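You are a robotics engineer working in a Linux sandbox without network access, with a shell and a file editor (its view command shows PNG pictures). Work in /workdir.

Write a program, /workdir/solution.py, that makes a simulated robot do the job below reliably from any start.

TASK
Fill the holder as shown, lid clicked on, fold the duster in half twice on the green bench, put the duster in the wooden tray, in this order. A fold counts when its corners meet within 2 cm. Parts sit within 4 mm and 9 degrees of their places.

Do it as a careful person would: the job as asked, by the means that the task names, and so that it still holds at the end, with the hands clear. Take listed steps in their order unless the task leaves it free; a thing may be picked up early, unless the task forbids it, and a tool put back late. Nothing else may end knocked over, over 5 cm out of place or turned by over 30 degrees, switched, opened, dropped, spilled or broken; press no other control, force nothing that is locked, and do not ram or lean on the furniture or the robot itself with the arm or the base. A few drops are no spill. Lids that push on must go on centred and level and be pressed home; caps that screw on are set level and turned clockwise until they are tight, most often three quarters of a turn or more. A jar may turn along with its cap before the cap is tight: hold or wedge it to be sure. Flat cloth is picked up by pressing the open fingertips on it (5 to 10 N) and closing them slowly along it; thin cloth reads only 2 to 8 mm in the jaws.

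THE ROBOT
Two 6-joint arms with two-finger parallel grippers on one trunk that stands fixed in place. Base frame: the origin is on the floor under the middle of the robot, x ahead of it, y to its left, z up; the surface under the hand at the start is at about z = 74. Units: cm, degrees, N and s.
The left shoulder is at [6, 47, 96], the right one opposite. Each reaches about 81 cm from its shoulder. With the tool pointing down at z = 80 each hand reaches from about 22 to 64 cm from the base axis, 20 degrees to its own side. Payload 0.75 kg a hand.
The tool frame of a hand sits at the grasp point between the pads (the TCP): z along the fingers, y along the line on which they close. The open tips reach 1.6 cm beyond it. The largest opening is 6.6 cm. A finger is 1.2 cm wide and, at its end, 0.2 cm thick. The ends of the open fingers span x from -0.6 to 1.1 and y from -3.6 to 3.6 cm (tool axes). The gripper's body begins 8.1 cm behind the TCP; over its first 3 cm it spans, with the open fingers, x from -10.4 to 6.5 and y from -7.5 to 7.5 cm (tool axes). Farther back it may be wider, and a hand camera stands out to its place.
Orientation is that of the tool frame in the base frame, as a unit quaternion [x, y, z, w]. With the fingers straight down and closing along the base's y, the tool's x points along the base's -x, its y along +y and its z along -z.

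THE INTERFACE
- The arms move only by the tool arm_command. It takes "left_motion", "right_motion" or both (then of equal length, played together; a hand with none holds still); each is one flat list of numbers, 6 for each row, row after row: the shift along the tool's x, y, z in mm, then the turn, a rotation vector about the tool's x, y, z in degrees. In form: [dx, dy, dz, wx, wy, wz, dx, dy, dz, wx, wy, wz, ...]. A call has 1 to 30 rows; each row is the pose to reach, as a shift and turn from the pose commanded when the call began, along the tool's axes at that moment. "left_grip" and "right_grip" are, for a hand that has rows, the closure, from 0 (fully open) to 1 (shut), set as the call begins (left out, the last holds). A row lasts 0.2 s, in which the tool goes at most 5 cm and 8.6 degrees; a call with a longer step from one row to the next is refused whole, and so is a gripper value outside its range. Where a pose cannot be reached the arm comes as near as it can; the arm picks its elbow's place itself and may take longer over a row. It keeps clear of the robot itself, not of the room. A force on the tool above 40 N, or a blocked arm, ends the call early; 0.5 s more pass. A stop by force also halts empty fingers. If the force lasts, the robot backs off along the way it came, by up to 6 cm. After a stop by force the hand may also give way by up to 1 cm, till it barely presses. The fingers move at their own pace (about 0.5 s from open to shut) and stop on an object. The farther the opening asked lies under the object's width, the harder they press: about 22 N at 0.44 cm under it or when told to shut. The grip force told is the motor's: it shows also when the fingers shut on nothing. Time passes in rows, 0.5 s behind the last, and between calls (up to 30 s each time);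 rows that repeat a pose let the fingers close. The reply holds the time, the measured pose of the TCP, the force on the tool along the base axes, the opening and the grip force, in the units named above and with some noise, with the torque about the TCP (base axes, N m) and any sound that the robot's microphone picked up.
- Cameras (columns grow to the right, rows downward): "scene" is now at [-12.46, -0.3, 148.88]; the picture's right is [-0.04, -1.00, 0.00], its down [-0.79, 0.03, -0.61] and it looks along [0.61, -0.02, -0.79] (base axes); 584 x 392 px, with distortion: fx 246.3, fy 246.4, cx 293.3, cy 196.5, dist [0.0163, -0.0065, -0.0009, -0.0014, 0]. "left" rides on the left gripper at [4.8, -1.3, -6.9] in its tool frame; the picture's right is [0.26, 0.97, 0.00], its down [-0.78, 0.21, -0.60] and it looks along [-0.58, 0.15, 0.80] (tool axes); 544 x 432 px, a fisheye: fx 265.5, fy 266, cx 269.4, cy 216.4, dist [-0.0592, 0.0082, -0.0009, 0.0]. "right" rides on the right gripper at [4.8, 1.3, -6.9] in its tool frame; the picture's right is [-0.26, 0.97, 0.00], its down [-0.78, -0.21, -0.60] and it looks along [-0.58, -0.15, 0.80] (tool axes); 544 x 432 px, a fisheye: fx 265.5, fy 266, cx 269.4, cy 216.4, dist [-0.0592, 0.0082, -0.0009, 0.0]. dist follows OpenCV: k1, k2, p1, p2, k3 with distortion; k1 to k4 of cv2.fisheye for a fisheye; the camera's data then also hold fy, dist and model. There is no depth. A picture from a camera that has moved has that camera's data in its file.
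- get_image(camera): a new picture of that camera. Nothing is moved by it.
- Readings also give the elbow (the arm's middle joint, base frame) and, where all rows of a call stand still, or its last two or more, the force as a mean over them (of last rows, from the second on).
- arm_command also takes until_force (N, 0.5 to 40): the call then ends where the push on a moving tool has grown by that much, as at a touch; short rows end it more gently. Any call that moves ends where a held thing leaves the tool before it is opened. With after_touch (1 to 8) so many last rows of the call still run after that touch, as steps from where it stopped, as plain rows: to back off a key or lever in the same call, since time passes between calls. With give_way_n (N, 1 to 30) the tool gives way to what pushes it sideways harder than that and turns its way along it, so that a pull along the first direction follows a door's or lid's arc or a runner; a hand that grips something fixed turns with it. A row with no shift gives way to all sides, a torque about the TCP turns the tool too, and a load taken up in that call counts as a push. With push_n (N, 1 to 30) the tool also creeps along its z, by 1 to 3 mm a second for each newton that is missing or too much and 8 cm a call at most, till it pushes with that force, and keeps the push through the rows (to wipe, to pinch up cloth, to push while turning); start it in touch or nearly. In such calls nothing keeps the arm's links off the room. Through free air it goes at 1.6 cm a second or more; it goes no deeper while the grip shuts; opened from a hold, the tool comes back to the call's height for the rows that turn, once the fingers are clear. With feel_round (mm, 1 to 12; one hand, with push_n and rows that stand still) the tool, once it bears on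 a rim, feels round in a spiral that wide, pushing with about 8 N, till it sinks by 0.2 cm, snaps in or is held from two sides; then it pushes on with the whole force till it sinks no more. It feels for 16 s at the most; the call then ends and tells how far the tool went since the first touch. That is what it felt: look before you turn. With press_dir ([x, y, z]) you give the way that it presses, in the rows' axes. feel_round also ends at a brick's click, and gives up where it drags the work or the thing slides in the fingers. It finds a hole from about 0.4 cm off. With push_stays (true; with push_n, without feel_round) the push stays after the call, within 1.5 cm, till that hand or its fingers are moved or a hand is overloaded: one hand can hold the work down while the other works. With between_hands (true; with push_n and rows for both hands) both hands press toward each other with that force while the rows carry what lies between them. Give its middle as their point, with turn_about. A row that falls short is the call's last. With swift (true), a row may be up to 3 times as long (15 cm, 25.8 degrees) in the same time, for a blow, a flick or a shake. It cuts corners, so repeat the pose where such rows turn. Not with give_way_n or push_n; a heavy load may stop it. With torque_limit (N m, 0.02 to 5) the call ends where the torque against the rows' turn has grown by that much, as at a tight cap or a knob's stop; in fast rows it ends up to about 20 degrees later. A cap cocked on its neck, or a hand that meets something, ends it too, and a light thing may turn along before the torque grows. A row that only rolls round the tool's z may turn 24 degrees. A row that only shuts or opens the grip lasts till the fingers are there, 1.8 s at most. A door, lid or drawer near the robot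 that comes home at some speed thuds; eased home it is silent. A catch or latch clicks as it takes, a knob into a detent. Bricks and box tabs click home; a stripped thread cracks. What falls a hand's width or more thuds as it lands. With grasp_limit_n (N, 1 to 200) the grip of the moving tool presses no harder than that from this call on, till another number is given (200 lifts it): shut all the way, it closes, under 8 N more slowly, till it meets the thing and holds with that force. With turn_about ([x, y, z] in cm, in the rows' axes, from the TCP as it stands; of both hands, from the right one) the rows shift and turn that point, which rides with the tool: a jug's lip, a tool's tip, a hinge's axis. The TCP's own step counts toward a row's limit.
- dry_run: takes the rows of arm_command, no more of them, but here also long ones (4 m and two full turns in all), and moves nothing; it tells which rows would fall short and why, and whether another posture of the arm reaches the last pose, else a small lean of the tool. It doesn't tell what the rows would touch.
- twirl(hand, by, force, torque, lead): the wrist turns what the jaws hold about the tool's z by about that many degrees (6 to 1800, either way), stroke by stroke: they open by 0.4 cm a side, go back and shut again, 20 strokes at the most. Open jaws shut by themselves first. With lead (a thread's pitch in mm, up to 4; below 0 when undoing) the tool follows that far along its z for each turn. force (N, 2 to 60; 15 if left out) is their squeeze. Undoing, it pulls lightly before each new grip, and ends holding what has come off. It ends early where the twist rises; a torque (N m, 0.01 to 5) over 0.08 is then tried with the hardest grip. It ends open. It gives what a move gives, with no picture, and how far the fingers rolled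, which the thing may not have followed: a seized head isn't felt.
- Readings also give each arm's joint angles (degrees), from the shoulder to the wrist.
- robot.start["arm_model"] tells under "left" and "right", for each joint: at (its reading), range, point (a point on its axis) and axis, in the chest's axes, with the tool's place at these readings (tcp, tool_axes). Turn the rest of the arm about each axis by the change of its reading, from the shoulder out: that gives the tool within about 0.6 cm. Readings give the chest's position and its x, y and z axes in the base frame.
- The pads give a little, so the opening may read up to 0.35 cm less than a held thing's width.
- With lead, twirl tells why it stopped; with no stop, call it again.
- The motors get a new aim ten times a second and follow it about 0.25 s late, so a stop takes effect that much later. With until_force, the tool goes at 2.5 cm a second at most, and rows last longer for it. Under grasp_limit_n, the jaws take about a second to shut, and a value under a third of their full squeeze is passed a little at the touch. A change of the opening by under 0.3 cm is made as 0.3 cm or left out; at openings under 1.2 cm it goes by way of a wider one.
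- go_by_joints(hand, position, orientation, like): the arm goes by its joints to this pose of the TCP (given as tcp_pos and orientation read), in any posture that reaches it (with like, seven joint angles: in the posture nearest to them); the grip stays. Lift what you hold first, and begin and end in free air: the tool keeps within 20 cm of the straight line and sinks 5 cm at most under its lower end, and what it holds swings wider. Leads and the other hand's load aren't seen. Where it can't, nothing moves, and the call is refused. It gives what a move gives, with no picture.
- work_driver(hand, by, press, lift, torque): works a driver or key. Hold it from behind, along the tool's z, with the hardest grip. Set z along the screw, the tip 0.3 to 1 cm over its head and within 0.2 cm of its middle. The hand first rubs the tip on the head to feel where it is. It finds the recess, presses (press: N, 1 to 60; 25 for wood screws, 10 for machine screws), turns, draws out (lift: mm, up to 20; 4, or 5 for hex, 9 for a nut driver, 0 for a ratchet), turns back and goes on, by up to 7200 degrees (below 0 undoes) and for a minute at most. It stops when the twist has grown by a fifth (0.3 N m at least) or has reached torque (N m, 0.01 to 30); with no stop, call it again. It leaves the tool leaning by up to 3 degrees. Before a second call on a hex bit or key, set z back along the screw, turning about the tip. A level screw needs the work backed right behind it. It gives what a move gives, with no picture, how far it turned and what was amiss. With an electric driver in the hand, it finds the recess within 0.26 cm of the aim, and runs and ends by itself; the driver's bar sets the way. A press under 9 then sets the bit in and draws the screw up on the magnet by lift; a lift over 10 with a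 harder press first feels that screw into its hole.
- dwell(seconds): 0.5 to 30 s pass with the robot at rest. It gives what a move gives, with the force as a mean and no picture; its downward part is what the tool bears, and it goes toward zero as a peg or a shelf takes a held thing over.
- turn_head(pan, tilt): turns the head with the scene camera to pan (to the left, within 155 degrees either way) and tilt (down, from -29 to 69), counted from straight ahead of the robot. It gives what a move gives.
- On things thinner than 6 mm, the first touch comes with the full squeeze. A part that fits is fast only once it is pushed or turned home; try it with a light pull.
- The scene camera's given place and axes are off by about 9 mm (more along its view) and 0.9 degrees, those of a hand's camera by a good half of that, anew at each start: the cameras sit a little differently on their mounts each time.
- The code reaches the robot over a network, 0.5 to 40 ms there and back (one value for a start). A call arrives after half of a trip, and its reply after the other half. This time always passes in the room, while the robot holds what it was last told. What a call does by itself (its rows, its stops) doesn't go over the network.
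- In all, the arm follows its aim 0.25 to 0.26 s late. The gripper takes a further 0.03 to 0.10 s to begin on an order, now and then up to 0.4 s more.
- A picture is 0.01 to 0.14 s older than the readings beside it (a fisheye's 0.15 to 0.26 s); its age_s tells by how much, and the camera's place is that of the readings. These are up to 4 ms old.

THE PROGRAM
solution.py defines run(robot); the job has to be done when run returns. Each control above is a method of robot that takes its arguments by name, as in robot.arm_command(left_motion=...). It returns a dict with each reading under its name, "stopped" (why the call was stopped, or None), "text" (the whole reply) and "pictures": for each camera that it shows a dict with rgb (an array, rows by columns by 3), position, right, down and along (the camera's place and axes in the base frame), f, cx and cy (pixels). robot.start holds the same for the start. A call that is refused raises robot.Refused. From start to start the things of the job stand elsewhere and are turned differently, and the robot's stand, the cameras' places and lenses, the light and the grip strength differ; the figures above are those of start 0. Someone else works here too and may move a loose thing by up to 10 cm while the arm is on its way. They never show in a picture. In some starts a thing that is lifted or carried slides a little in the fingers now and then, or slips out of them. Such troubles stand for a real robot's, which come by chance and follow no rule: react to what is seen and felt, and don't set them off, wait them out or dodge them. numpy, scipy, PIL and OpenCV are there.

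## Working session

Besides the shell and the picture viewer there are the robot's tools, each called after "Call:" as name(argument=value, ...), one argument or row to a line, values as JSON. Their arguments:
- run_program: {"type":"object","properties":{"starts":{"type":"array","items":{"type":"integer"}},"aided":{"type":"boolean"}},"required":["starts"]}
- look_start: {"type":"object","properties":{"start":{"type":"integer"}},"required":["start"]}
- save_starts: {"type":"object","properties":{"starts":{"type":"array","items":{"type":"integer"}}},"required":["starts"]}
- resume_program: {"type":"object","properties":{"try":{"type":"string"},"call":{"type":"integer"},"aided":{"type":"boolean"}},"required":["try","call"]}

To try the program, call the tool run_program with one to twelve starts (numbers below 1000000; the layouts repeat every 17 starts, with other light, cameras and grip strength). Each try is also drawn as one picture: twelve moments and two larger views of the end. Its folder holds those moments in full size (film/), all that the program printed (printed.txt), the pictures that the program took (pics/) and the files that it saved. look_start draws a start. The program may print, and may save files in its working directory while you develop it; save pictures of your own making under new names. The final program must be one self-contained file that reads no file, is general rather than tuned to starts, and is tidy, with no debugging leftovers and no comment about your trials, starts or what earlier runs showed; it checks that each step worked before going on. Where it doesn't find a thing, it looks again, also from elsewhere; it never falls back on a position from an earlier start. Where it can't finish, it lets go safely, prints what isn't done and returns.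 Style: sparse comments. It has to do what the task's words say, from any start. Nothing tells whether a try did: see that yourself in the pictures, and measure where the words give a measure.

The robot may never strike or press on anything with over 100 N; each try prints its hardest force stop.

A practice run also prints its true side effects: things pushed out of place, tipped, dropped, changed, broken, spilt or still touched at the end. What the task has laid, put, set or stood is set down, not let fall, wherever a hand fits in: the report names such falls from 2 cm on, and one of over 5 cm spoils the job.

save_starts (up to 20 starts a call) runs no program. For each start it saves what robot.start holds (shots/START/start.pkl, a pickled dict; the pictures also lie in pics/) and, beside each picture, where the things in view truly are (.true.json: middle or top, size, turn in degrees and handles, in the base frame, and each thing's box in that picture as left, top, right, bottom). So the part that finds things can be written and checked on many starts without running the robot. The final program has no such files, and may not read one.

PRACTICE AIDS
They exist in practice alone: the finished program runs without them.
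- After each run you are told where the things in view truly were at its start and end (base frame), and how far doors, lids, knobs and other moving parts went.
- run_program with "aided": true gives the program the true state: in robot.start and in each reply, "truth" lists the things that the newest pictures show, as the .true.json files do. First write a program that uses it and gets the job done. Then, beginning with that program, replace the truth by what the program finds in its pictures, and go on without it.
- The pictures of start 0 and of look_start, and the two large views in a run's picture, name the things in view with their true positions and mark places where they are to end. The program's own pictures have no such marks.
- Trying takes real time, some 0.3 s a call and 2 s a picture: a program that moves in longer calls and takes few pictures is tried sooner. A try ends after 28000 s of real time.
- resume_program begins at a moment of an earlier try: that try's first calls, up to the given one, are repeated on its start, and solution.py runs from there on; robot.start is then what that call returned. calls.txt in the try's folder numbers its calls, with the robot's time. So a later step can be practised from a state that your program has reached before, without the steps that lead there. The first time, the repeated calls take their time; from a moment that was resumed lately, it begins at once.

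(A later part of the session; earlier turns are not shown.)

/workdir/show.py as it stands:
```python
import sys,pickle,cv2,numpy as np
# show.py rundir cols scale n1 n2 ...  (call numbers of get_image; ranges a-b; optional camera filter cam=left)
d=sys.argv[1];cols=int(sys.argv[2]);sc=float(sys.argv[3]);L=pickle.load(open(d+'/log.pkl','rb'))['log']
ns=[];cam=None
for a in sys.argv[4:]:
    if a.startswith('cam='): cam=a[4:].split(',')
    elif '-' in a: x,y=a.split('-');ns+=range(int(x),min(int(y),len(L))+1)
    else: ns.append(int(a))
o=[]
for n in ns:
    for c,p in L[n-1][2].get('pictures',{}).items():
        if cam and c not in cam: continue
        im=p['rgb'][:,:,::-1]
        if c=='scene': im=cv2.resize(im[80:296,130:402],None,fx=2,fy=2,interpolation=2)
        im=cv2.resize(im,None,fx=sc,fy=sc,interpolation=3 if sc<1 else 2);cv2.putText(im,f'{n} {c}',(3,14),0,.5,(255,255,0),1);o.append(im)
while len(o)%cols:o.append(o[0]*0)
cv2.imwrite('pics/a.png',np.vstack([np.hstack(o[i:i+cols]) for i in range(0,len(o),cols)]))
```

```bash
cd /workdir; cat src/cloth.py; sed -n 1,250p src/fold.py
```

```text
# ---------------------------------------------------------------- the duster

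FINGERTIP = np.array([0.3, 0.0, TIP])
HEEL = np.array([0.78, 0.0, TIP])
STIFFNESS = 700.0
YELLOWNESS = np.float32([-0.6, 1, 0])


class Outline:
    """The duster's border as one view shows it, taken as lying at the height z."""

    def __init__(self, view, others, known=None, z=BENCH + 0.15):
        spacing = 0.125 if known else 0.25
        xs, ys = np.arange(12, 90, spacing), np.arange(-76, 42, spacing)
        grid = np.dstack([*np.meshgrid(xs, ys), np.full((len(ys), len(xs)), z)])
        pixels = view.project(grid)
        seen = sample(view.free & (1 - covered(view, others)), pixels, cv2.INTER_NEAREST)
        warm, yellow = (seen * sample(tone, pixels) for tone in (view.tones[..., 0], view.tones @ YELLOWNESS))
        if known:
            hull = cv2.convexHull(((known.points[:, :2] - (xs[0], ys[0])) / spacing).astype(np.int32))
            inside = cv2.fillConvexPoly(np.zeros_like(seen), hull, 1)
            sure = seen & cv2.erode(inside, np.ones((33, 33), np.uint8)) > 0
            # Glare bleaches the yellow, but the duster stays redder than the bench and less red than wood.
            own = max(np.median(warm[sure]) if sure.any() else 0, 0.12)
            mask = (warm > 0.5 * own) & (warm < 1.25 * own) & (yellow + 0.6 * warm > -0.02) | (warm > 0.5 * own) & (yellow > 0.2)
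            mask &= cv2.dilate(inside, np.ones((49, 49), np.uint8)) > 0
        else:
            sure = (yellow > 0.27) & (sample(view.likeness("yellow"), pixels) > 0.5)
            mask = (yellow > 0.15) | (yellow > 0.07) & (sample(view.likeness("sheen"), pixels) > 0.5)
        mask = cv2.morphologyEx(mask.astype(np.uint8), cv2.MORPH_OPEN, np.ones((5, 5) if known else (3, 3), np.uint8))
        count, labels = cv2.connectedComponents(mask)
        votes = np.bincount(labels[sure & (mask > 0)], minlength=count)
        if votes.max() * spacing ** 2 < 15:
            raise Setback("the duster is not to be seen")
        mask = (votes > (0.02 if known else 0.99) * votes.max())[labels].astype(np.uint8)
        contours = cv2.findContours(mask, cv2.RETR_EXTERNAL, cv2.CHAIN_APPROX_NONE)[0]
        columns, rows = np.vstack(contours)[:, 0].T
        self.points = grid[rows, columns] * (1, 1, 0) + BENCH * UP
        self.clear = cv2.erode(seen, np.ones((7, 7), np.uint8))[rows, columns] > 0
        self.area = sum(cv2.contourArea(contour) for contour in contours) * spacing ** 2
        centre, _, angle = cv2.minAreaRect(self.points[:, :2].astype(np.float32))
        local = standing(*centre, wrap(angle, 90)).inverse()(self.points)
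        # Near left, near right, far right, far left.
        self.corners = self.points[[np.argmax(local @ (x, y, 0)) for x, y in ((-1, 1), (-1, -1), (1, -1), (1, 1))]]

    def box(self):
        """The corners, squared up along the far edge; that is a fold line, and straight."""
        a, b = self.corners[2:]
        frame = standing(*(a + b)[:2] / 2, heading(b - a) - 90)
        xs, ys, _ = frame.inverse()(self.points).T
        near = (np.abs(xs) < 2) & (np.abs(ys) < 0.35 * np.linalg.norm(b - a))
        frame = frame @ Pose(R=turn([0, 0, -np.degrees(np.polyfit(ys[near], xs[near], 1)[0])]))
        xs, ys, _ = frame.inverse()(self.corners).T
        return frame(np.c_[(xs + xs[[1, 0, 3, 2]]) / 2, (ys + ys[::-1]) / 2, np.zeros(4)])

    def lies_within(self, other):
        """Whether all that shows of the duster lies inside the other outline."""
        hull = cv2.convexHull(other.points[:, :2].astype(np.float32))
        return np.mean([cv2.pointPolygonTest(hull, (x, y), True) < -1.0 for x, y, _ in self.points[::3]]) < 0.03

    def crossing(self, origin, way, width=1.5):
        """Where a ray from a point inside leaves the border for good; None where that is hidden."""
        rays = self.points - origin
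        along = rays @ way
        near = (np.abs(np.cross(rays, way)[:, 2]) < width) & (along > 0)
        if near.any():
            near &= self.clear & (along > along[near].max() - 1.5)
        return origin + way * np.median(along[near]) if near.sum() > 3 else None


def layer_edges(view, frame, places, reach=4.0):
    """How far along the frame's x the lower and the upper layer begin, at these places along its y."""
    step = 0.05
    xs, ys = np.arange(-1.5, 3.5, step), np.arange(-reach, reach + 0.01, 0.1)
    pixels = view.project(frame(np.dstack([*np.meshgrid(xs, ys), np.full((len(ys), len(xs)), 0.1)])))
    warm = sample(view.tones[..., 0], pixels)
    lower = xs[np.argmax((warm > 0.5 * np.median(warm[:, -20:])) & (xs >= xs[warm[:, xs < 0.5].argmin(1), None]), 1)]
    lower = np.polyval(np.polyfit(ys, lower, int(reach)), ys)
    # The upper layer's edge shows as a thin dark line.
    light = np.log(sample(view.lens["rgb"][..., :2].astype(np.float32).sum(2), pixels) + 20)
    dark = np.minimum(np.roll(light, 4, 1), np.roll(light, -4, 1)) - light
    dark[(xs < lower[:, None] + 0.3) | (xs > xs[-5])] = 0
    lines = [x + slope * ys for x in xs[20:-15] for slope in np.arange(-0.14, 0.15, 0.02)]
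    scores = [dark[np.arange(len(ys)), np.clip(np.searchsorted(xs, line), 0, len(xs) - 1)].mean() for line in lines]
    upper = lines[np.argmax(scores)] if max(scores) > 0.022 else lower
    return np.interp(places, ys, lower), np.interp(places, ys, upper)


def bench_edge(view):
    """How far ahead the bench begins."""
    xs, ys = np.arange(12, 45, 0.25), np.arange(-20, 16)
    green = sample(view.likeness("green yellow"), view.project(np.dstack([*np.meshgrid(xs, ys), np.full((len(ys), len(xs)), BENCH)])))
    return xs[np.argmax(np.cumsum((0.5 - green).mean(0)))]


def fingertips(spot, R):
    return Pose(spot - R @ FINGERTIP, R)


PINCH = 4.5
INSET = 2.35
LOOKOUT = Pose(-10.5 * UP)
SLANTS = (0, -6, 5, 10, -10, 18, -18, 25, -25, 32, -32, 38, -38, 44, -44)
NEAREST = 21.5
SCOOP, BITE, LOW = 4.5, 2.2, 0.15
TILT = 28
HIGH = 7
V = dict(far=2.35, lean=15, past=0.9, ls=0.15, rs=0.3, heel=0.42, wide=5.5, t1=30)


def crease_between(left, right):
    """The frame of a fold line: midway between the spots, its y toward the left hand's."""
    return standing(*(left + right)[:2] / 2, heading(left - right) - 90)


def pinch_spots(edges, first=3.0, second=3.0):
    a, b = (edge.mean(0) for edge in edges)
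    return np.array([a + first * unit(b - a), b + second * unit(a - b)])


def extents(corners):
    """The outline's length ahead and across."""
    sides = np.linalg.norm(corners - np.roll(corners, 1, 0), axis=1)
    return sides[::2].mean(), sides[1::2].mean()


class Folder:
    """Folds by pinching the fold line at both ends, lifting till the halves hang together and laying them down."""

    def __init__(self, cell):
        self.cell, self.rig = cell, cell.rig
        self.left, self.right = self.arms = cell.rig.arms
        self.hand, self.fist = hand_points(PINCH), hand_points(0.5)
        self.side = self.brink = self.view = self.outline = None
        self.overreaches = 0

    # ------------------------------------------------------------ planning

    def is_free(self, frame, xs, ys):
        """Whether this rectangle lies on the bench, clear of what stands there."""
        spots = frame(lattice(xs, ys, [0.0], 1.0))
        bench = sample(self.view.likeness("green yellow straw"), self.view.project(spots))
        near = spots[:, 0] < spots[:, 0].min() + 4
        return (bench[near] > 0.3).mean() > 0.97 and self.cell.clearance([Pose(1.5 * UP)], spots) > 0.8

    def workable(self, arm, tools, frames, *without):
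        """Those of the tool poses, given in the frames, that the arm can keep through all of them."""
        body = self.hand[self.hand[:, 2] < -6]
        for tool in tools:
            poses = [frames[0] @ tool @ LOOKOUT] + [frame @ tool for frame in frames]
            hands = [self.hand] * 2 + [self.fist] * (len(poses) - 3) + [self.hand]
            if min(pose(body)[:, 2].min() for pose in poses) > BENCH + 1.3 and arm.spans(poses) and arm.keeps_to(poses) and \
                    all(self.cell.clearance([pose], hand, *without) > 1.3 for pose, hand in zip(poses, hands)):
                yield tool

    def has_gap(self):
        """Whether the duster can hang between the robot and the bench."""
        return self.brink - 1.5 > NEAREST

    def stations(self, crease, landing):
        """The frames that the fold line passes from the bench up and round, and those on its way down."""
        drop = self.side / 2 - 2
        # The hem is drawn over the bench's edge, or else swept along the bench, so that all layers lie flat.
        x, z = (self.brink - 2.5, drop - 5) if self.has_gap() else (NEAREST, drop + 0.8)
        start, end = np.array([x - landing.p[0], 0, z]), np.array([drop - 2, 0, 4.0])
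        down = [landing @ Pose(start + (end - start) * (t, 0, t ** 1.8)) for t in np.linspace(0, 1, 5)]
        over = down[0].at_height(BENCH + drop + 2.8)
        top = crease.shifted(4 * unit((over.p - crease.p) * (1, 1, 0))).at_height(over.p[2])
        return [crease, crease.shifted(6 * UP)] + [top.toward(over, share) for share in np.linspace(0, 1, 5)], down

    def plan_hands(self, spots, frames, layered=False):
        """Tool poses at two spots that keep the hands within reach and clear of each other through the frames."""
        axes = [[downward(side * yaw, lean) for lean in SLANTS for side in (1, -1)] for yaw in (-90, 90)]
        if layered:
            axes[0] = [downward(-90, lean) for lean in (V['lean'], 20, 25)]
        options = [self.workable(arm, [fingertips(spot, R) for R in choices], frames)
                   for arm, spot, choices in zip(self.arms, frames[0].inverse()(spots), axes)]
        firsts = [next(choices, None) for choices in options]
        if not all(firsts):
            return None
        options = [[first, *itertools.islice(choices, 8)] for first, choices in zip(firsts, options)]
        for ranks in sorted(itertools.product(*(range(len(choices)) for choices in options)), key=lambda r: (layered * r[0], sum(r))):
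            pair = [choices[rank] for choices, rank in zip(options, ranks)]
            clouds = [[(tool @ back)(self.hand) for tool in pair] for back in (Pose(), LOOKOUT)]
            if all(cKDTree(a).query(b, distance_upper_bound=3.0)[0].min() > 1.9 for a, b in clouds):
                return {arm: frames[0] @ tool for arm, tool in zip(self.arms, pair)}

    def plan_fold(self, spots, landing, layered=False):
        return self.plan_hands(spots, sum(self.stations(crease_between(*spots), landing), []), layered)

    def plan_second(self, near, far):
        """The landing and the hands for a strip with these long edges."""
        spots, quarter = pinch_spots([near, far], 1.2, INSET), self.side / 4
        if self.plan_hands(spots, [crease_between(*spots)], True):
            for landing in (standing(x, y) for x in max(29.8, self.brink + 1.9) + np.arange(0, 6, 1.5) for y in (-8, -10.5, -5, -13, -2)):
                if self.is_free(landing, (-1, 2 * quarter + 1), (-quarter - 1, quarter + 1)):
                    hands = self.plan_fold(spots, landing, True)
                    if hands and self.plan_tow(landing @ Pose((quarter + 0.3) * AHEAD), quarter, [TILT]):
                        return landing, hands

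    def landings(self):
        """Places for the first fold that leave the second one within reach."""
        half = self.side / 2
        places = sorted(itertools.product(np.arange(28.6, 38, 0.75), np.arange(-11.5, 2, 0.75)), key=lambda p: np.hypot(p[0] - 30.9, p[1] + 5.5))
        for spare, landing in itertools.product((1.0, 0.5, 0.0), [standing(*place) for place in places]):
            # The strip never lands quite where it is meant to.
            slips = spare * np.array([[1, 1, 0], [-0.5, 0, 0]])
            if self.is_free(landing, (-0.8 - spare, half + 1), np.array([-1, 1]) * (half - 0.5 + spare)) and \
                    all(self.plan_second(*(landing([[dx, half, 0], [dx, -half, 0]]) + slip for dx in (0.5, half))) for slip in slips):
                yield landing

    def shifts(self, corners):
        """The moves by which the duster could be drawn over the bench, the shortest first."""
        if not self.overreaches:
            yield 0 * AHEAD
        for shift in (turn([0, 0, way]) @ AHEAD * far for far in (3, 6, 9, 12) for way in (180, 155, 205, 135, 225, 90, -90, 0)):
            moved = corners + shift
            border = np.linspace(moved, np.roll(moved, 1, 0), 20).reshape(-1, 3)
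            if self.cell.clearance([Pose(3 * UP)], border) > 0.5 and self.is_free(standing(*moved[:2].mean(0)[:2]), (1, 3), (-5, 5)):
                yield shift

    def plan_first(self, corners):
        """How far the duster must be drawn in first, the landing and the hands."""
        landings = list(itertools.islice(self.landings(), 2))
        for shift, landing in itertools.product(self.shifts(corners), landings):
            hands = self.plan_fold(pinch_spots([corners[[0, 3]], corners[[1, 2]]]) + shift, landing)
            if hands:
                return shift, landing, hands
        raise Trouble("the duster lies where the hands can't fold it")

    def tow_paths(self, packet, spot):
        """Ways into the tray for a packet that is drawn by this spot and follows like a trailer."""
        tray, t = self.cell.tray, np.linspace(0, 1, 25)[:, None]
        axle = Pose(-0.16 * (self.side / 2) ** 2 / spot[0] * AHEAD)
        start = packet @ axle
        goals = [tray.pose @ standing(0, 0, yaw, 0) @ standing(V['past'], -1.0, 5, 0) @ axle for yaw in range(0, 360, 90)]
        course = tray.pose.p - packet.p if np.linalg.norm(tray.pose.p - packet.p) > 12 else start.R[:, 0]
        for goal in sorted(goals, key=lambda goal: -goal.R[:, 0] @ course)[:2]:
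            bend = min(8.0, 0.3 * np.linalg.norm(goal.p - start.p))
            knots = np.array([start.p, start.p + bend * start.R[:, 0], goal.p - bend * goal.R[:, 0], goal.p])
            curve = np.hstack([(1 - t) ** 3, 3 * t * (1 - t) ** 2, 3 * t * t * (1 - t), t ** 3]) @ knots
            ways = np.hstack([(1 - t) ** 2, 2 * t * (1 - t), t * t]) @ np.diff(knots, axis=0)
            frames = [standing(*p[:2], heading(way)) @ axle.inverse() @ Pose(spot) for p, way in zip(curve, ways)]
            outside = np.minimum.accumulate([tray.depth_outside(tray.pose.inverse()(frame.p + 1.5 * UP)) for frame in frames])
            rises = np.minimum(np.interp(outside, [1, 8], [HIGH, 1.2]), np.interp(np.linalg.norm(curve - goal.p, axis=1), [0, 7], [1.5, HIGH]))
            yield [frame.shifted(rise * UP) for frame, rise in zip(frames, rises)]

    def plan_tow(self, packet, front, tilts=(TILT, 20)):
        """The tool's poses to look from, to grip the last fold line at and to draw the packet into the tray."""
        tray, spot = self.cell.tray, np.array([front - BITE, -0.3, 0])
        for tilt, path, lean in itertools.product(tilts, self.tow_paths(packet, spot), (0, 10, 18, 25, 31, 36)):
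            tipped = packet @ Pose(spot, turn([0, tilt, 0]))
            wide = tipped.shifted(LOW * UP + SCOOP / 2 * tipped.R[:, 0] * (1, 1, -1))
            # The hand leans to reach the packet and rights itself on the way.
            righted = [frame @ Pose(R=turn([min(1, i / 8) * min(0, 14 - lean), 0, 0])) for i, frame in enumerate(path)]
            frames = [packet @ Pose(spot), wide.shifted(3 * UP), wide, tipped] + righted
            for tool in self.workable(self.right, [fingertips(0, downward(90, lean))], frames, tray):
                poses = [frame @ tool for frame in frames]
                points = tray.pose.inverse()(np.concatenate([pose(hand_points(2.4)) for pose in poses]))
                if (np.abs(np.abs(points[points[:, 2] < tray.height + 0.6, :2]).max(1) - tray.half[0] + 0.35) > 1.0).all():
                    return poses[0] @ LOOKOUT, poses[3], poses[4:]

    # ------------------------------------------------------------ seeing

    def survey(self, pan=0):
        self.rig.call("turn_head", pan=pan, tilt=52)
        self.view = self.cell.look()
        self.brink = self.brink or bench_edge(self.view)
        self.cell.review_tray(self.view)
        self.outline = Outline(self.view, self.cell.clutter())
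        SNAP(self, "outline area %.0f ext %.1f %.1f" % (self.outline.area, *extents(self.outline.corners)), ())
        return self.outline

    def check_unmoved(self):
        if not Outline(self.cell.look(), self.cell.clutter()).lies_within(self.outline):
            raise Setback("the duster no longer lies where it lay")

    def find_rim(self, view, edge, inward, depth):
        """The frame on an edge midway between the borders on both sides, as they run at that depth."""
        outline, across = Outline(view, self.cell.clutter(), self.outline), np.cross(UP, inward)
        ends = [outline.crossing(edge.mean(0) + depth * inward, way) for way in (across, -across)]
        middles = [end - way * self.side / 2 for end, way in zip(ends, (across, -across)) if end is not None]
        if len(middles) == 2 and np.linalg.norm(middles[0] - middles[1]) > 2.5:
            middles = [min(middles, key=lambda middle: abs((middle - edge.mean(0)) @ across))]
        rim = outline.crossing(np.mean(middles, 0), -inward, 2.5) if middles else None
        if rim is None or np.linalg.norm(rim - edge.mean(0)) > 3.5:
            raise Setback("the duster's edge is not where it should be")
        print("  rim", rim[:2], "ends", len(middles), np.ptp(np.array(middles) @ across))
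        return standing(*rim[:2], heading(inward))

    def aim_at_layers(self, view, rim, tool):
        """The tool with its heel on the lower layer, which juts out, and its toe on the upper one."""
        lower, upper = layer_edges(view, rim, (-PINCH / 2, PINCH / 2))
        print("  band", lower, upper - lower)
        for less in (0, 3, 6, 9, 12):
            R = turn(less * rim.R[:, 1]) @ tool.R
            depths = np.maximum(upper - V['heel'] - 0.1, lower + 0.3)
            R = turn([0, 0, np.clip(np.degrees((depths[0] - depths[1]) / PINCH), -4, 4)]) @ R
            aim = Pose(rim(depths.mean() * AHEAD) - R @ HEEL, R)
            # The robot keeps off its own body by what its motors read.
            if off_trunk(self.left.forward(self.left.joint_path([aim])[0])(self.hand)) > 1.0:
                print("  less", less) if less else None
                return aim
        raise Setback("the duster lies too near to the robot")

    def is_lifted(self, rim):
        """Whether the left hand's camera sees the bare bench under that part of the edge."""
        view = self.cell.look(self.left)
        tones = sample(view.tones, view.project(rim(lattice((0.4, 0.9), (-0.6, 0.6), [0.1], 0.15))))
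        print("  lifted", (tones @ YELLOWNESS > 0.15).mean(), np.median(tones, 0))
        return (tones @ YELLOWNESS > 0.15).mean() < 0.7

    # ------------------------------------------------------------ handling

    def bear(self, arm, tool, force=7.0):
        """Sets both fingertips on the cloth evenly and presses with the shoulder and elbow, which keeps them level."""
        rig = self.rig
        rig.go(arm, tool.shifted(1.2 * UP), within=0.2)
        if arm.pose.gap(tool)[0] > 2.5:
            raise Setback(f"the {arm.side} hand can't get to the duster")
        goal, trim, extra = tool.shifted(0.2 * UP), np.zeros(6), 1.0
        for attempt in range(7):
            q = arm.joint_path([goal])[0]
            pose, axes, points = arm.chain(q)
            lever = -np.cross(axes, pose.p - points)[:, 2]
            slack = DEAD_BAND * np.clip(lever / 8, -1, 1)
            lifted = arm.joint_path([goal.shifted(0.3 * UP)], q)[0] - slack
            load = extra * (lever * force / STIFFNESS + slack)
            rig.aim(arm, [lifted + trim] * (2 if attempt else 0) + [q + share * load + trim for share in (0.5, 0.8, 1, 1, 1)])
            tilt = np.degrees(np.arcsin(arm.pose.R[2, 1]))
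            if 0.6 * force < arm.force[2] < 1.6 * force and abs(tilt) < 0.22:
                break
            goal = goal.at_height(arm.pose.p[2])
            extra += 0.2 * (int(arm.force[2] < 0.6 * force) - int(arm.force[2] > 1.6 * force))
            gain = np.cross(axes, tool.R[:, 1])[:, 2] * (0, 0, 0, 1, 1, 0)
            trim -= 0.8 * tilt * gain / (gain @ gain)
        print('   bear', attempt, arm.pose.p - tool.p, 'tilt', tilt, 'F', arm.force)

    def bear_on_layers(self, tool, short):
        """Bears on both layers with the left hand, its heel that far short of the upper one's edge."""
        arm = self.left
        for attempt in range(4):
            self.bear(arm, tool)
            heel = standing(*arm.pose(HEEL)[:2], heading(-arm.pose.R[:, 0]), arm.pose(HEEL)[2] - 0.1)
            lower, upper = np.array(layer_edges(self.cell.look(arm), heel @ Pose(-AHEAD), (-2, 2), 2.0)) - 1
            miss = upper.mean() - short
            print("  heel", lower, upper, heel.p[2] - BENCH)
```

```bash
cd /workdir; sed -n 250,470p src/fold.py; grep -n "seated\|TROUBLE\|SETBACK" runs/129_start56/debug.txt | cut -c1-160
```

```text
            print("  heel", lower, upper, heel.p[2] - BENCH)
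            if attempt == 3 or abs(miss) < 0.12 + 0.03 * attempt or abs(miss) > 0.8 or lower.max() - miss > -0.3:
                return tool
            tool = tool.shifted(miss * heel.R[:, 0])

    def hover(self, tools):
        """Brings the hands over the duster, the right one from its own side."""
        self.rig.grip(self.arms, PINCH)
        self.cell.travel(self.left, tools[self.left], floor=84)
        self.cell.travel(self.right, tools[self.right].shifted(-10 * LEFT), floor=84)
        self.rig.go(self.right, tools[self.right])

    def withdraw(self):
        for arm in self.arms:
            for shift in (8 * UP, 5 * UP + 3 * unit(arm.shoulder - arm.pose.p)):
                if arm.pose.p[2] < BENCH + 9:
                    with suppress(NoWay):
                        self.rig.go(arm, arm.pose.shifted(shift), step=1.5)
        with suppress(NoWay):
            self.rig.together({arm: [arm.pose.shifted(2 * UP + 7 * unit(arm.shoulder * LEFT))] for arm in self.arms})
        self.cell.park(*self.arms)

    def draw(self, corners, shift):
        """Slides the duster by pressing both hands on it behind its near edge."""
        inward, across = unit(corners[3] - corners[0]), unit(corners[0] - corners[1])
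        shift = shift + unit(shift)
        for depth in (5, 7, 9, 11):
            spots = corners[:2].mean(0) + depth * inward + np.outer((10, -10), across)
            frame = crease_between(*spots)
            hands = self.plan_hands(spots, [frame, frame.shifted(shift), frame.shifted(shift + 10 * UP), frame.shifted(8 * UP)])
            if hands:
                self.hover({arm: tool.shifted(8 * UP) for arm, tool in hands.items()})
                self.rig.together({arm: [tool.shifted(1.5 * UP)] for arm, tool in hands.items()})
                self.check_unmoved()
                for arm, tool in hands.items():
                    self.bear(arm, tool, 5.0)
                self.rig.together({arm: [arm.pose.shifted(shift * share - 0.4 * UP) for share in (0.1, 1)] for arm in self.arms},
                                  step=0.7, pressing=True)
                return
        raise Trouble("the duster can't be drawn within reach")

    def trailing(self, arm, frame, tool, tilt):
        """The tool in that frame, its fingers trailing by as much of tilt as the arm allows."""
        for angle in np.linspace(tilt, 0, 11):
            pose = frame @ Pose(R=turn([0, angle, 0])) @ tool
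            if not angle or arm.spans([pose]) and arm.posture(pose) is not None and self.cell.clearance([pose], self.hand) > 1.3:
                return pose

    def carry(self, hands, frames, tilts=None):
        tilts = np.zeros((len(frames), 2)) if tilts is None else tilts
        goals = {arm: [self.trailing(arm, frame, hands[arm], tilt) for frame, tilt in zip(frames, column)]
                 for arm, column in zip(self.arms, np.transpose(tilts))}
        reply = self.rig.together(goals)
        return not reply["stopped"] and all(arm.pose.gap(goals[arm][-1])[0] < 2 and arm.width > 0.08 for arm in self.arms)

    def pinch(self, edges, hands, layered):
        """Pinches the fold line at both ends and lifts it a little; gives its frame and the tools in that frame."""
        rig = self.rig
        self.hover({arm: tool @ LOOKOUT for arm, tool in hands.items()})
        inward = unit(edges[1].mean(0) - edges[0].mean(0))
        views = [self.cell.look(arm) for arm in self.arms]
        rims = [self.find_rim(*row) for row in zip(views, edges, (inward, -inward), (2.0, 6.5) if layered else (2.5, 2.5))]
        tools = {arm: fingertips(rim(INSET * AHEAD), hands[arm].R) for arm, rim in zip(self.arms, rims)}
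        if layered:
            tools[self.left] = self.aim_at_layers(views[0], rims[0] @ Pose(V['ls'] * LEFT), hands[self.left])
            tools[self.right] = fingertips(rims[1]((V['far'], -V['rs'], 0)), hands[self.right].R)
            rig.grip(self.left, V['wide'])
            rig.go(self.left, tools[self.left].shifted(8 * UP))
        rig.together({arm: [tool @ Pose(-2.5 * UP)] for arm, tool in tools.items()})
        self.check_unmoved()
        failed = self.arms
        for attempt in range(3):
            for arm in failed:
                if layered and arm is self.left:
                    tools[arm] = self.bear_on_layers(tools[arm], V['heel'] - 0.08 * attempt)
                else:
                    tools[arm] = tools[arm].shifted(rims[self.arms.index(arm)].R[:, 0] * (0, -0.3, 0.7)[attempt])
                    self.bear(arm, tools[arm], 7 + attempt)
            rig.grip(failed, 0, grasp_limit_n=30)
            SNAP(self, "pinched", ("left", "right") if layered else ())
            crease = crease_between(*(tool(FINGERTIP) for tool in tools.values()))
            hands = {arm: crease.inverse() @ tool for arm, tool in tools.items()}
            failed = [arm for arm in self.arms if arm.width < 0.08]
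            if not failed:
                self.carry(hands, [crease.shifted(3 * UP)])
                failed = [arm for arm in self.arms if not 0.08 < arm.width < 0.6 or layered and arm is self.left and not self.is_lifted(rims[0])]
            if not failed:
                return crease, hands
            print("  AGAIN", [arm.side for arm in failed], self.left.width, self.right.width)
            # Opening the fingers on the bench spreads the ridge out again.
            rig.together({arm: [tool.shifted(-0.3 * UP)] for arm, tool in tools.items()}, step=0.8, pressing=True)
            for arm in self.arms if attempt == 2 else failed:
                rig.grip(arm, V['wide'] if layered and arm is self.left else PINCH)
        raise Setback("the duster is not in both hands")

    def fold(self, edges, landing, hands, layered):
        crease, hands = self.pinch(edges, hands, layered)
        up, down = self.stations(crease, landing)
        tilts = np.outer([0.3, 0.7, 1, 1, 1], (V['t1'], V['t1']))
        if layered:
            # Trailing fingers bend the layers less, so that the upper ones don't run long.
            tilts = np.outer([0.3, 0.7, 1, 1, 1], (25, 15)) if self.has_gap() else np.linspace((45, 45), (25, 15), len(down))
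        try:
            held = self.carry(hands, up[1:])
            SNAP(self, "hanging", ())
            # The pauses let the hem stop swinging.
            for frame, tilt in zip(down, tilts):
                held &= self.carry(hands, [frame], [tilt])
        finally:
            if max(arm.pose.p[2] for arm in self.arms) > BENCH + 9:
                self.carry(hands, down[-1:])
            self.rig.grip(self.arms, 3.3)
        self.carry(hands, [down[-1] @ Pose((1, 0, 4))])
        if not held:
            raise Setback("the duster has slipped from a hand")

    def fold_first(self, corners):
        shift, landing, hands = self.plan_first(corners)
        print("plan", shift, landing.p, DESC(hands))
        if shift.any():
            self.draw(corners, shift)
        else:
            self.fold([corners[[0, 3]], corners[[1, 2]]], landing, hands, False)

    def fold_second(self, corners):
        for shift in self.shifts(corners):
            plan = self.plan_second(corners[:2] + shift, corners[2:] + shift)
            if plan:
                print("plan", shift, plan[0].p, DESC(plan[1]))
                return self.draw(corners, shift) if shift.any() else self.fold([corners[:2], corners[2:]], *plan, True)
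        raise Trouble("the folded duster lies where the hands can't fold it again")

    def scoop(self, tool):
        """Slides one finger in under the fold while the other comes straight down, so that no layer is dragged."""
        rig, arm = self.rig, self.right
        across = tool.R[:, 1] * (1, 1, -1) * -np.sign(tool.R[2, 1])
        grips = {width: tool.shifted(LOW * UP + width / 2 * across) for width in np.linspace(SCOOP, 1.4, 5)}
        rig.go(arm, grips[SCOOP].shifted(3 * UP))
        self.check_unmoved()
        rig.go(arm, grips.pop(SCOOP), step=1.0, within=0.15)
        for width, grip in grips.items():
            rig.go(arm, grip, right_grip=1 - width / OPEN)
        rig.grip(arm, 0, grasp_limit_n=30)

    def tow(self, packet):
        """Grips the packet by its last fold line, which is ahead in its frame, and draws it into the tray."""
        cell, rig, arm = self.cell, self.rig, self.right
        plan = self.plan_tow(packet, self.side / 4)
        if not plan:
            raise Trouble("the folded duster lies where the hand can't draw it into the tray")
        rig.grip(arm, SCOOP)
        cell.travel(arm, plan[0], floor=82)
        rim = Outline(cell.look(arm), cell.clutter(), self.outline, packet.p[2] + 1.0).crossing(packet.at_height(BENCH)(4.5 * AHEAD), packet.R[:, 0])
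        if rim is None:
            raise Setback("the duster's fold line is not to be seen")
        lookout, grip, path = self.plan_tow(packet, packet.inverse()(rim)[0]) or plan
        print("tow", packet.p, packet.inverse()(rim)[0], DESC({arm: lookout}), np.degrees(np.arcsin(grip.R[2, 1])))
        cell.travel(arm, lookout, floor=82)
        self.scoop(grip)
        SNAP(self, "gripped", ("right",))
        try:
            if arm.width < 0.08 or rig.go(arm, *path, step=2.0)["stopped"]:
                raise Setback("the folded duster is not in the hand")
            SNAP(self, "towed", ("right",))
        finally:
            rig.grip(arm, 2.4)

    # ------------------------------------------------------------ the steps

    def count_folds(self, outline):
        """How often the duster is folded, going by its outline."""
        shares = np.array(extents(outline.corners)) / self.side
        for folds, shape in enumerate(((1, 1), (0.5, 1), (0.5, 0.5))):
            if np.abs(shares / shape - 1).max() < 0.2 and outline.area > 0.8 * np.prod(shares * self.side):
                return folds
        raise Trouble("the duster lies rumpled")

    def fold_twice(self):
        self.side = max(extents(self.survey().corners)) + 0.2
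        for _ in range(10):
            folds = self.count_folds(self.outline)
            if folds == 2:
                return
            try:
                self.fold_second(self.outline.box()) if folds else self.fold_first(self.outline.corners)
                self.overreaches = 0
            except NoWay as setback:
                print("  SETBACK", setback)
                self.overreaches += 1
            except Setback as setback:
                print("  SETBACK", setback)
            self.withdraw()
            self.survey()
        raise Trouble("the duster can't be picked up")

    def stow(self):
        tray, yaw = self.cell.tray, 0.0
        for _ in range(4):
            corners = self.outline.corners
            inside = np.abs(tray.pose.inverse()(corners)[:, :2]).max()
            print("inside", inside, turn([0, 0, -yaw])[:2] @ (corners.mean(0) - tray.pose.p), wrap(heading(corners[3] + corners[2] - corners[0] - corners[1]) - heading(tray.pose.R[:, 0]), 90))
            if inside < tray.half[0] - 0.3:
                return
            sides = corners[[3, 2]] - corners[[0, 1]]
            yaw += wrap(heading(sides.sum(0) + np.cross(corners[0] + corners[3] - corners[1] - corners[2], UP)) - yaw, 90)
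            try:
                self.tow(standing(*corners.mean(0)[:2], yaw))
                yaw = heading(self.right.pose.R[:, 1] * -1)
            except Setback as setback:
                print("  SETBACK", setback)
            self.withdraw()
            self.survey(-25)
        raise Trouble("the duster does not lie inside the tray")
6:  seated tin 0.33 -0.97 [-0.18 -0.04  0.03] [1.34 0.58] #37 true [-15.9 -15.    0. ] tilt 0
34:  seated tin 0.89 0.42 [-0.08 -0.1   0.05] [0.38 0.15] #62 true [ 0.  -0.1  1. ] tilt 0
54:  seated lid 0.79 0.68 [ 0.   -0.07  0.23] [-0.01  1.64] #95 true [ 0.  -0.1  4.4] tilt 0
78:  seated bottle 0.95 0.32 [ 0.06 -0.07  0.14] [-0.42 -0.06] #137 true [0.1 0.  1. ] tilt 0
96:  seated brush 0.71 0.51 [ 0.21 -0.21 -0.12] [-0.23  0.06] #165 true [ 0.1 -0.1  1. ] tilt 0
117:  seated dark stick 0.92 0.5 [ 0.03 -0.03  0.01] [ 0.14 -0.23] #199 true [0.1 0.  1. ] tilt 0
138:  seated pale stick 1.0 -0.03 [-0.12  0.03  0.03] [-0.4  -0.18] #227 true [-0.1  0.   1. ] tilt 0
139:  seated lid 0.78 0.58 [-0.03  0.06  0.24] [-0.19  0.04] #235 true [ 0.  -0.1  4.4] tilt 0
140:  seated bottle 0.93 0.19 [0.13 0.   0.  ] [ 0.23 -0.02] #235 true [0.1 0.  1. ] tilt 0
141:  seated brush 0.0 0.0 [0. 0. 0.] [0. 0.] #235 true [ 0.1 -0.1  1. ] tilt 0
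149:  seated dark stick 0.0 0.0 [0. 0. 0.] [0. 0.] #235 true [0.1 0.  1. ] tilt 0
155:  seated pale stick 0.0 0.0 [0. 0. 0.] [0. 0.] #235 true [-0.1  0.   1. ] tilt 0
163:  seated dark stick 0.0 0.0 [0. 0. 0.] [0. 0.] #235 true [0.1 0.  1. ] tilt 0
171:  seated dark stick 0.97 0.37 [0.02 0.03 0.06] [ 0.23 -0.3 ] #243 true [0.1 0.  1. ] tilt 0
173:  seated lid 0.8 0.6 [-0.03  0.06  0.22] [-0.91  0.22] #251 true [ 0.  -0.1  4.4] tilt 0
174:  seated bottle 0.94 0.19 [ 0.07 -0.04  0.07] [-0.1   0.03] #251 true [0.1 0.  1. ] tilt 0
175:  seated brush 0.0 0.0 [0. 0. 0.] [0. 0.] #251 true [ 0.1 -0.1  1. ] tilt 0
183:  seated dark stick 0.0 0.0 [0. 0. 0.] [0. 0.] #251 true [0.1 0.  1. ] tilt 0
189:  seated pale stick 0.0 0.0 [0. 0. 0.] [0. 0.] #251 true [-0.1  0.   1. ] tilt 0
197:TROUBLE the dark stick does not stay in its place
```

```bash
cd /workdir; sed -n 136,200p runs/129_start56/debug.txt | cut -c1-160; python show.py runs/129_start56 4 0.6 228-235 cam=left
```

```text
    refit 0.25 0.75 52
  measure 0.25 held [2.82 0.13 5.64] [-1.11 -4.54] #224 true [-0.1 -0.2  1. ] tilt 4
  seated pale stick 1.0 -0.03 [-0.12  0.03  0.03] [-0.4  -0.18] #227 true [-0.1  0.   1. ] tilt 0
  seated lid 0.78 0.58 [-0.03  0.06  0.24] [-0.19  0.04] #235 true [ 0.  -0.1  4.4] tilt 0
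  seated bottle 0.93 0.19 [0.13 0.   0.  ] [ 0.23 -0.02] #235 true [0.1 0.  1. ] tilt 0
  seated brush 0.0 0.0 [0. 0. 0.] [0. 0.] #235 true [ 0.1 -0.1  1. ] tilt 0
  refine brush 0.39 0.05 330 [27.88 23.56 73.99] 0.0
  refine brush 0.34 0.03 181 [26.92 13.79 74.01] 0.0
  refine brush 0.31 0.14 63 [27.94  4.29 73.97] -0.0
  refine brush 0.38 0.1 293 [28.43 23.54 74.94] [-0.16 -0.05  0.99]
  refine brush 0.51 0.33 79 [28.22 -5.8  75.31] [ 0.06 -1.    0.  ]
  refine brush 0.54 0.25 327 [27.98 20.78 74.78] [0.05 1.   0.07]
  refine brush 0.48 0.21 219 [29.42 22.87 73.73] [-0.98  0.01  0.18]
  seated dark stick 0.0 0.0 [0. 0. 0.] [0. 0.] #235 true [0.1 0.  1. ] tilt 0
  refine dark stick 0.28 0.23 35 [56.6  13.46 74.05] -30.17
  refine dark stick 0.45 0.22 177 [56.89 19.14 76.36] -0.31
  refine dark stick 0.37 0.42 125 [56.8  26.71 74.04] -14.6
  refine dark stick 0.33 0.31 35 [55.39 13.07 74.95] [0.07 0.05 1.  ]
  refine dark stick 0.69 0.59 90 [55.49 26.58 76.6 ] [ 1.    0.04 -0.01]
  seated pale stick 0.0 0.0 [0. 0. 0.] [0. 0.] #235 true [-0.1  0.   1. ] tilt 0
  refine pale stick 0.41 0.13 216 [28.46 38.78 74.07] -0.79
  refine pale stick 0.4 0.12 216 [28.45 32.79 74.06] -0.29
  refine pale stick 0.39 0.14 213 [28.46 43.53 74.08] -0.93
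  refine pale stick 0.41 0.27 216 [27.9  37.5  73.65] [0.37 0.2  0.91]
  refine pale stick 0.54 0.38 216 [28.55 45.68 75.08] [-0.01 -1.   -0.02]
  refine pale stick 0.54 0.38 216 [28.48 39.46 74.95] [0.01 1.   0.02]
  refine pale stick 0.54 0.37 216 [28.63 43.95 75.28] [-0.03 -1.   -0.06]
  seated dark stick 0.0 0.0 [0. 0. 0.] [0. 0.] #235 true [0.1 0.  1. ] tilt 0
  refine dark stick 0.16 0.32 22 [24.72  8.54 73.99] 0.01
  refine dark stick 0.11 0.28 21 [57.16 13.06 76.38] 15.12
  refine dark stick 0.07 0.28 8 [ 71.88 -16.57  74.  ] 30.18
  refine dark stick 0.14 0.46 26 [25.07  8.68 74.5 ] [-0.05  0.06  1.  ]
  refine dark stick 0.18 0.15 39 [25.73 10.02 74.76] [-0.99 -0.14  0.  ]
  refine dark stick 0.17 0.36 21 [19.69  7.04 74.84] [0.96 0.27 0.01]
  refine dark stick 0.17 0.44 23 [20.2   5.99 74.82] [ 0.89  0.46 -0.  ]
  seated dark stick 0.97 0.37 [0.02 0.03 0.06] [ 0.23 -0.3 ] #243 true [0.1 0.  1. ] tilt 0
dark stick # 243
  seated lid 0.8 0.6 [-0.03  0.06  0.22] [-0.91  0.22] #251 true [ 0.  -0.1  4.4] tilt 0
  seated bottle 0.94 0.19 [ 0.07 -0.04  0.07] [-0.1   0.03] #251 true [0.1 0.  1. ] tilt 0
  seated brush 0.0 0.0 [0. 0. 0.] [0. 0.] #251 true [ 0.1 -0.1  1. ] tilt 0
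  refine brush 0.38 0.05 333 [27.9  24.09 74.02] 0.0
  refine brush 0.33 0.1 179 [26.43 14.35 74.03] 0.0
  refine brush 0.32 0.11 65 [27.87  2.57 74.01] -0.0
  refine brush 0.38 0.09 305 [28.32 23.87 74.7 ] [-0.15  0.03  0.99]
  refine brush 0.51 0.38 72 [28.26 -5.28 75.51] [ 0.08 -1.   -0.  ]
  refine brush 0.55 0.25 324 [27.99 20.67 74.82] [0.04 1.   0.06]
  refine brush 0.47 0.35 419 [42.81 48.09 75.09] [-1.   -0.05  0.03]
  seated dark stick 0.0 0.0 [0. 0. 0.] [0. 0.] #251 true [0.1 0.  1. ] tilt 0
  refine dark stick 0.28 0.43 75 [58.03 14.45 76.38] -15.04
  refine dark stick 0.45 0.22 176 [56.84 19.15 76.42] -1.49
  refine dark stick 0.52 0.34 155 [56.73 25.65 76.35] -28.85
  refine dark stick 0.28 0.53 68 [58.57 14.66 77.17] [-0.19 -0.19  0.96]
  refine dark stick 0.7 0.63 118 [62.34 26.81 77.03] [-1.   -0.02 -0.03]
  seated pale stick 0.0 0.0 [0. 0. 0.] [0. 0.] #251 true [-0.1  0.   1. ] tilt 0
  refine pale stick 0.41 0.14 216 [28.49 40.19 74.12] -0.79
  refine pale stick 0.4 0.12 216 [28.48 33.57 74.1 ] -0.58
  refine pale stick 0.4 0.14 214 [28.49 43.4  74.11] -0.9
  refine pale stick 0.41 0.31 216 [28.14 38.06 73.68] [0.36 0.18 0.92]
  refine pale stick 0.54 0.41 216 [28.74 44.16 75.58] [-0.03 -1.   -0.07]
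  refine pale stick 0.54 0.41 216 [28.56 37.97 75.16] [0.03 1.   0.07]
  refine pale stick 0.54 0.38 216 [28.75 43.93 75.59] [-0.04 -1.   -0.09]
TROUBLE the dark stick does not stay in its place
state filled.pkl 253
time 1411.11
  tray 1.0
```

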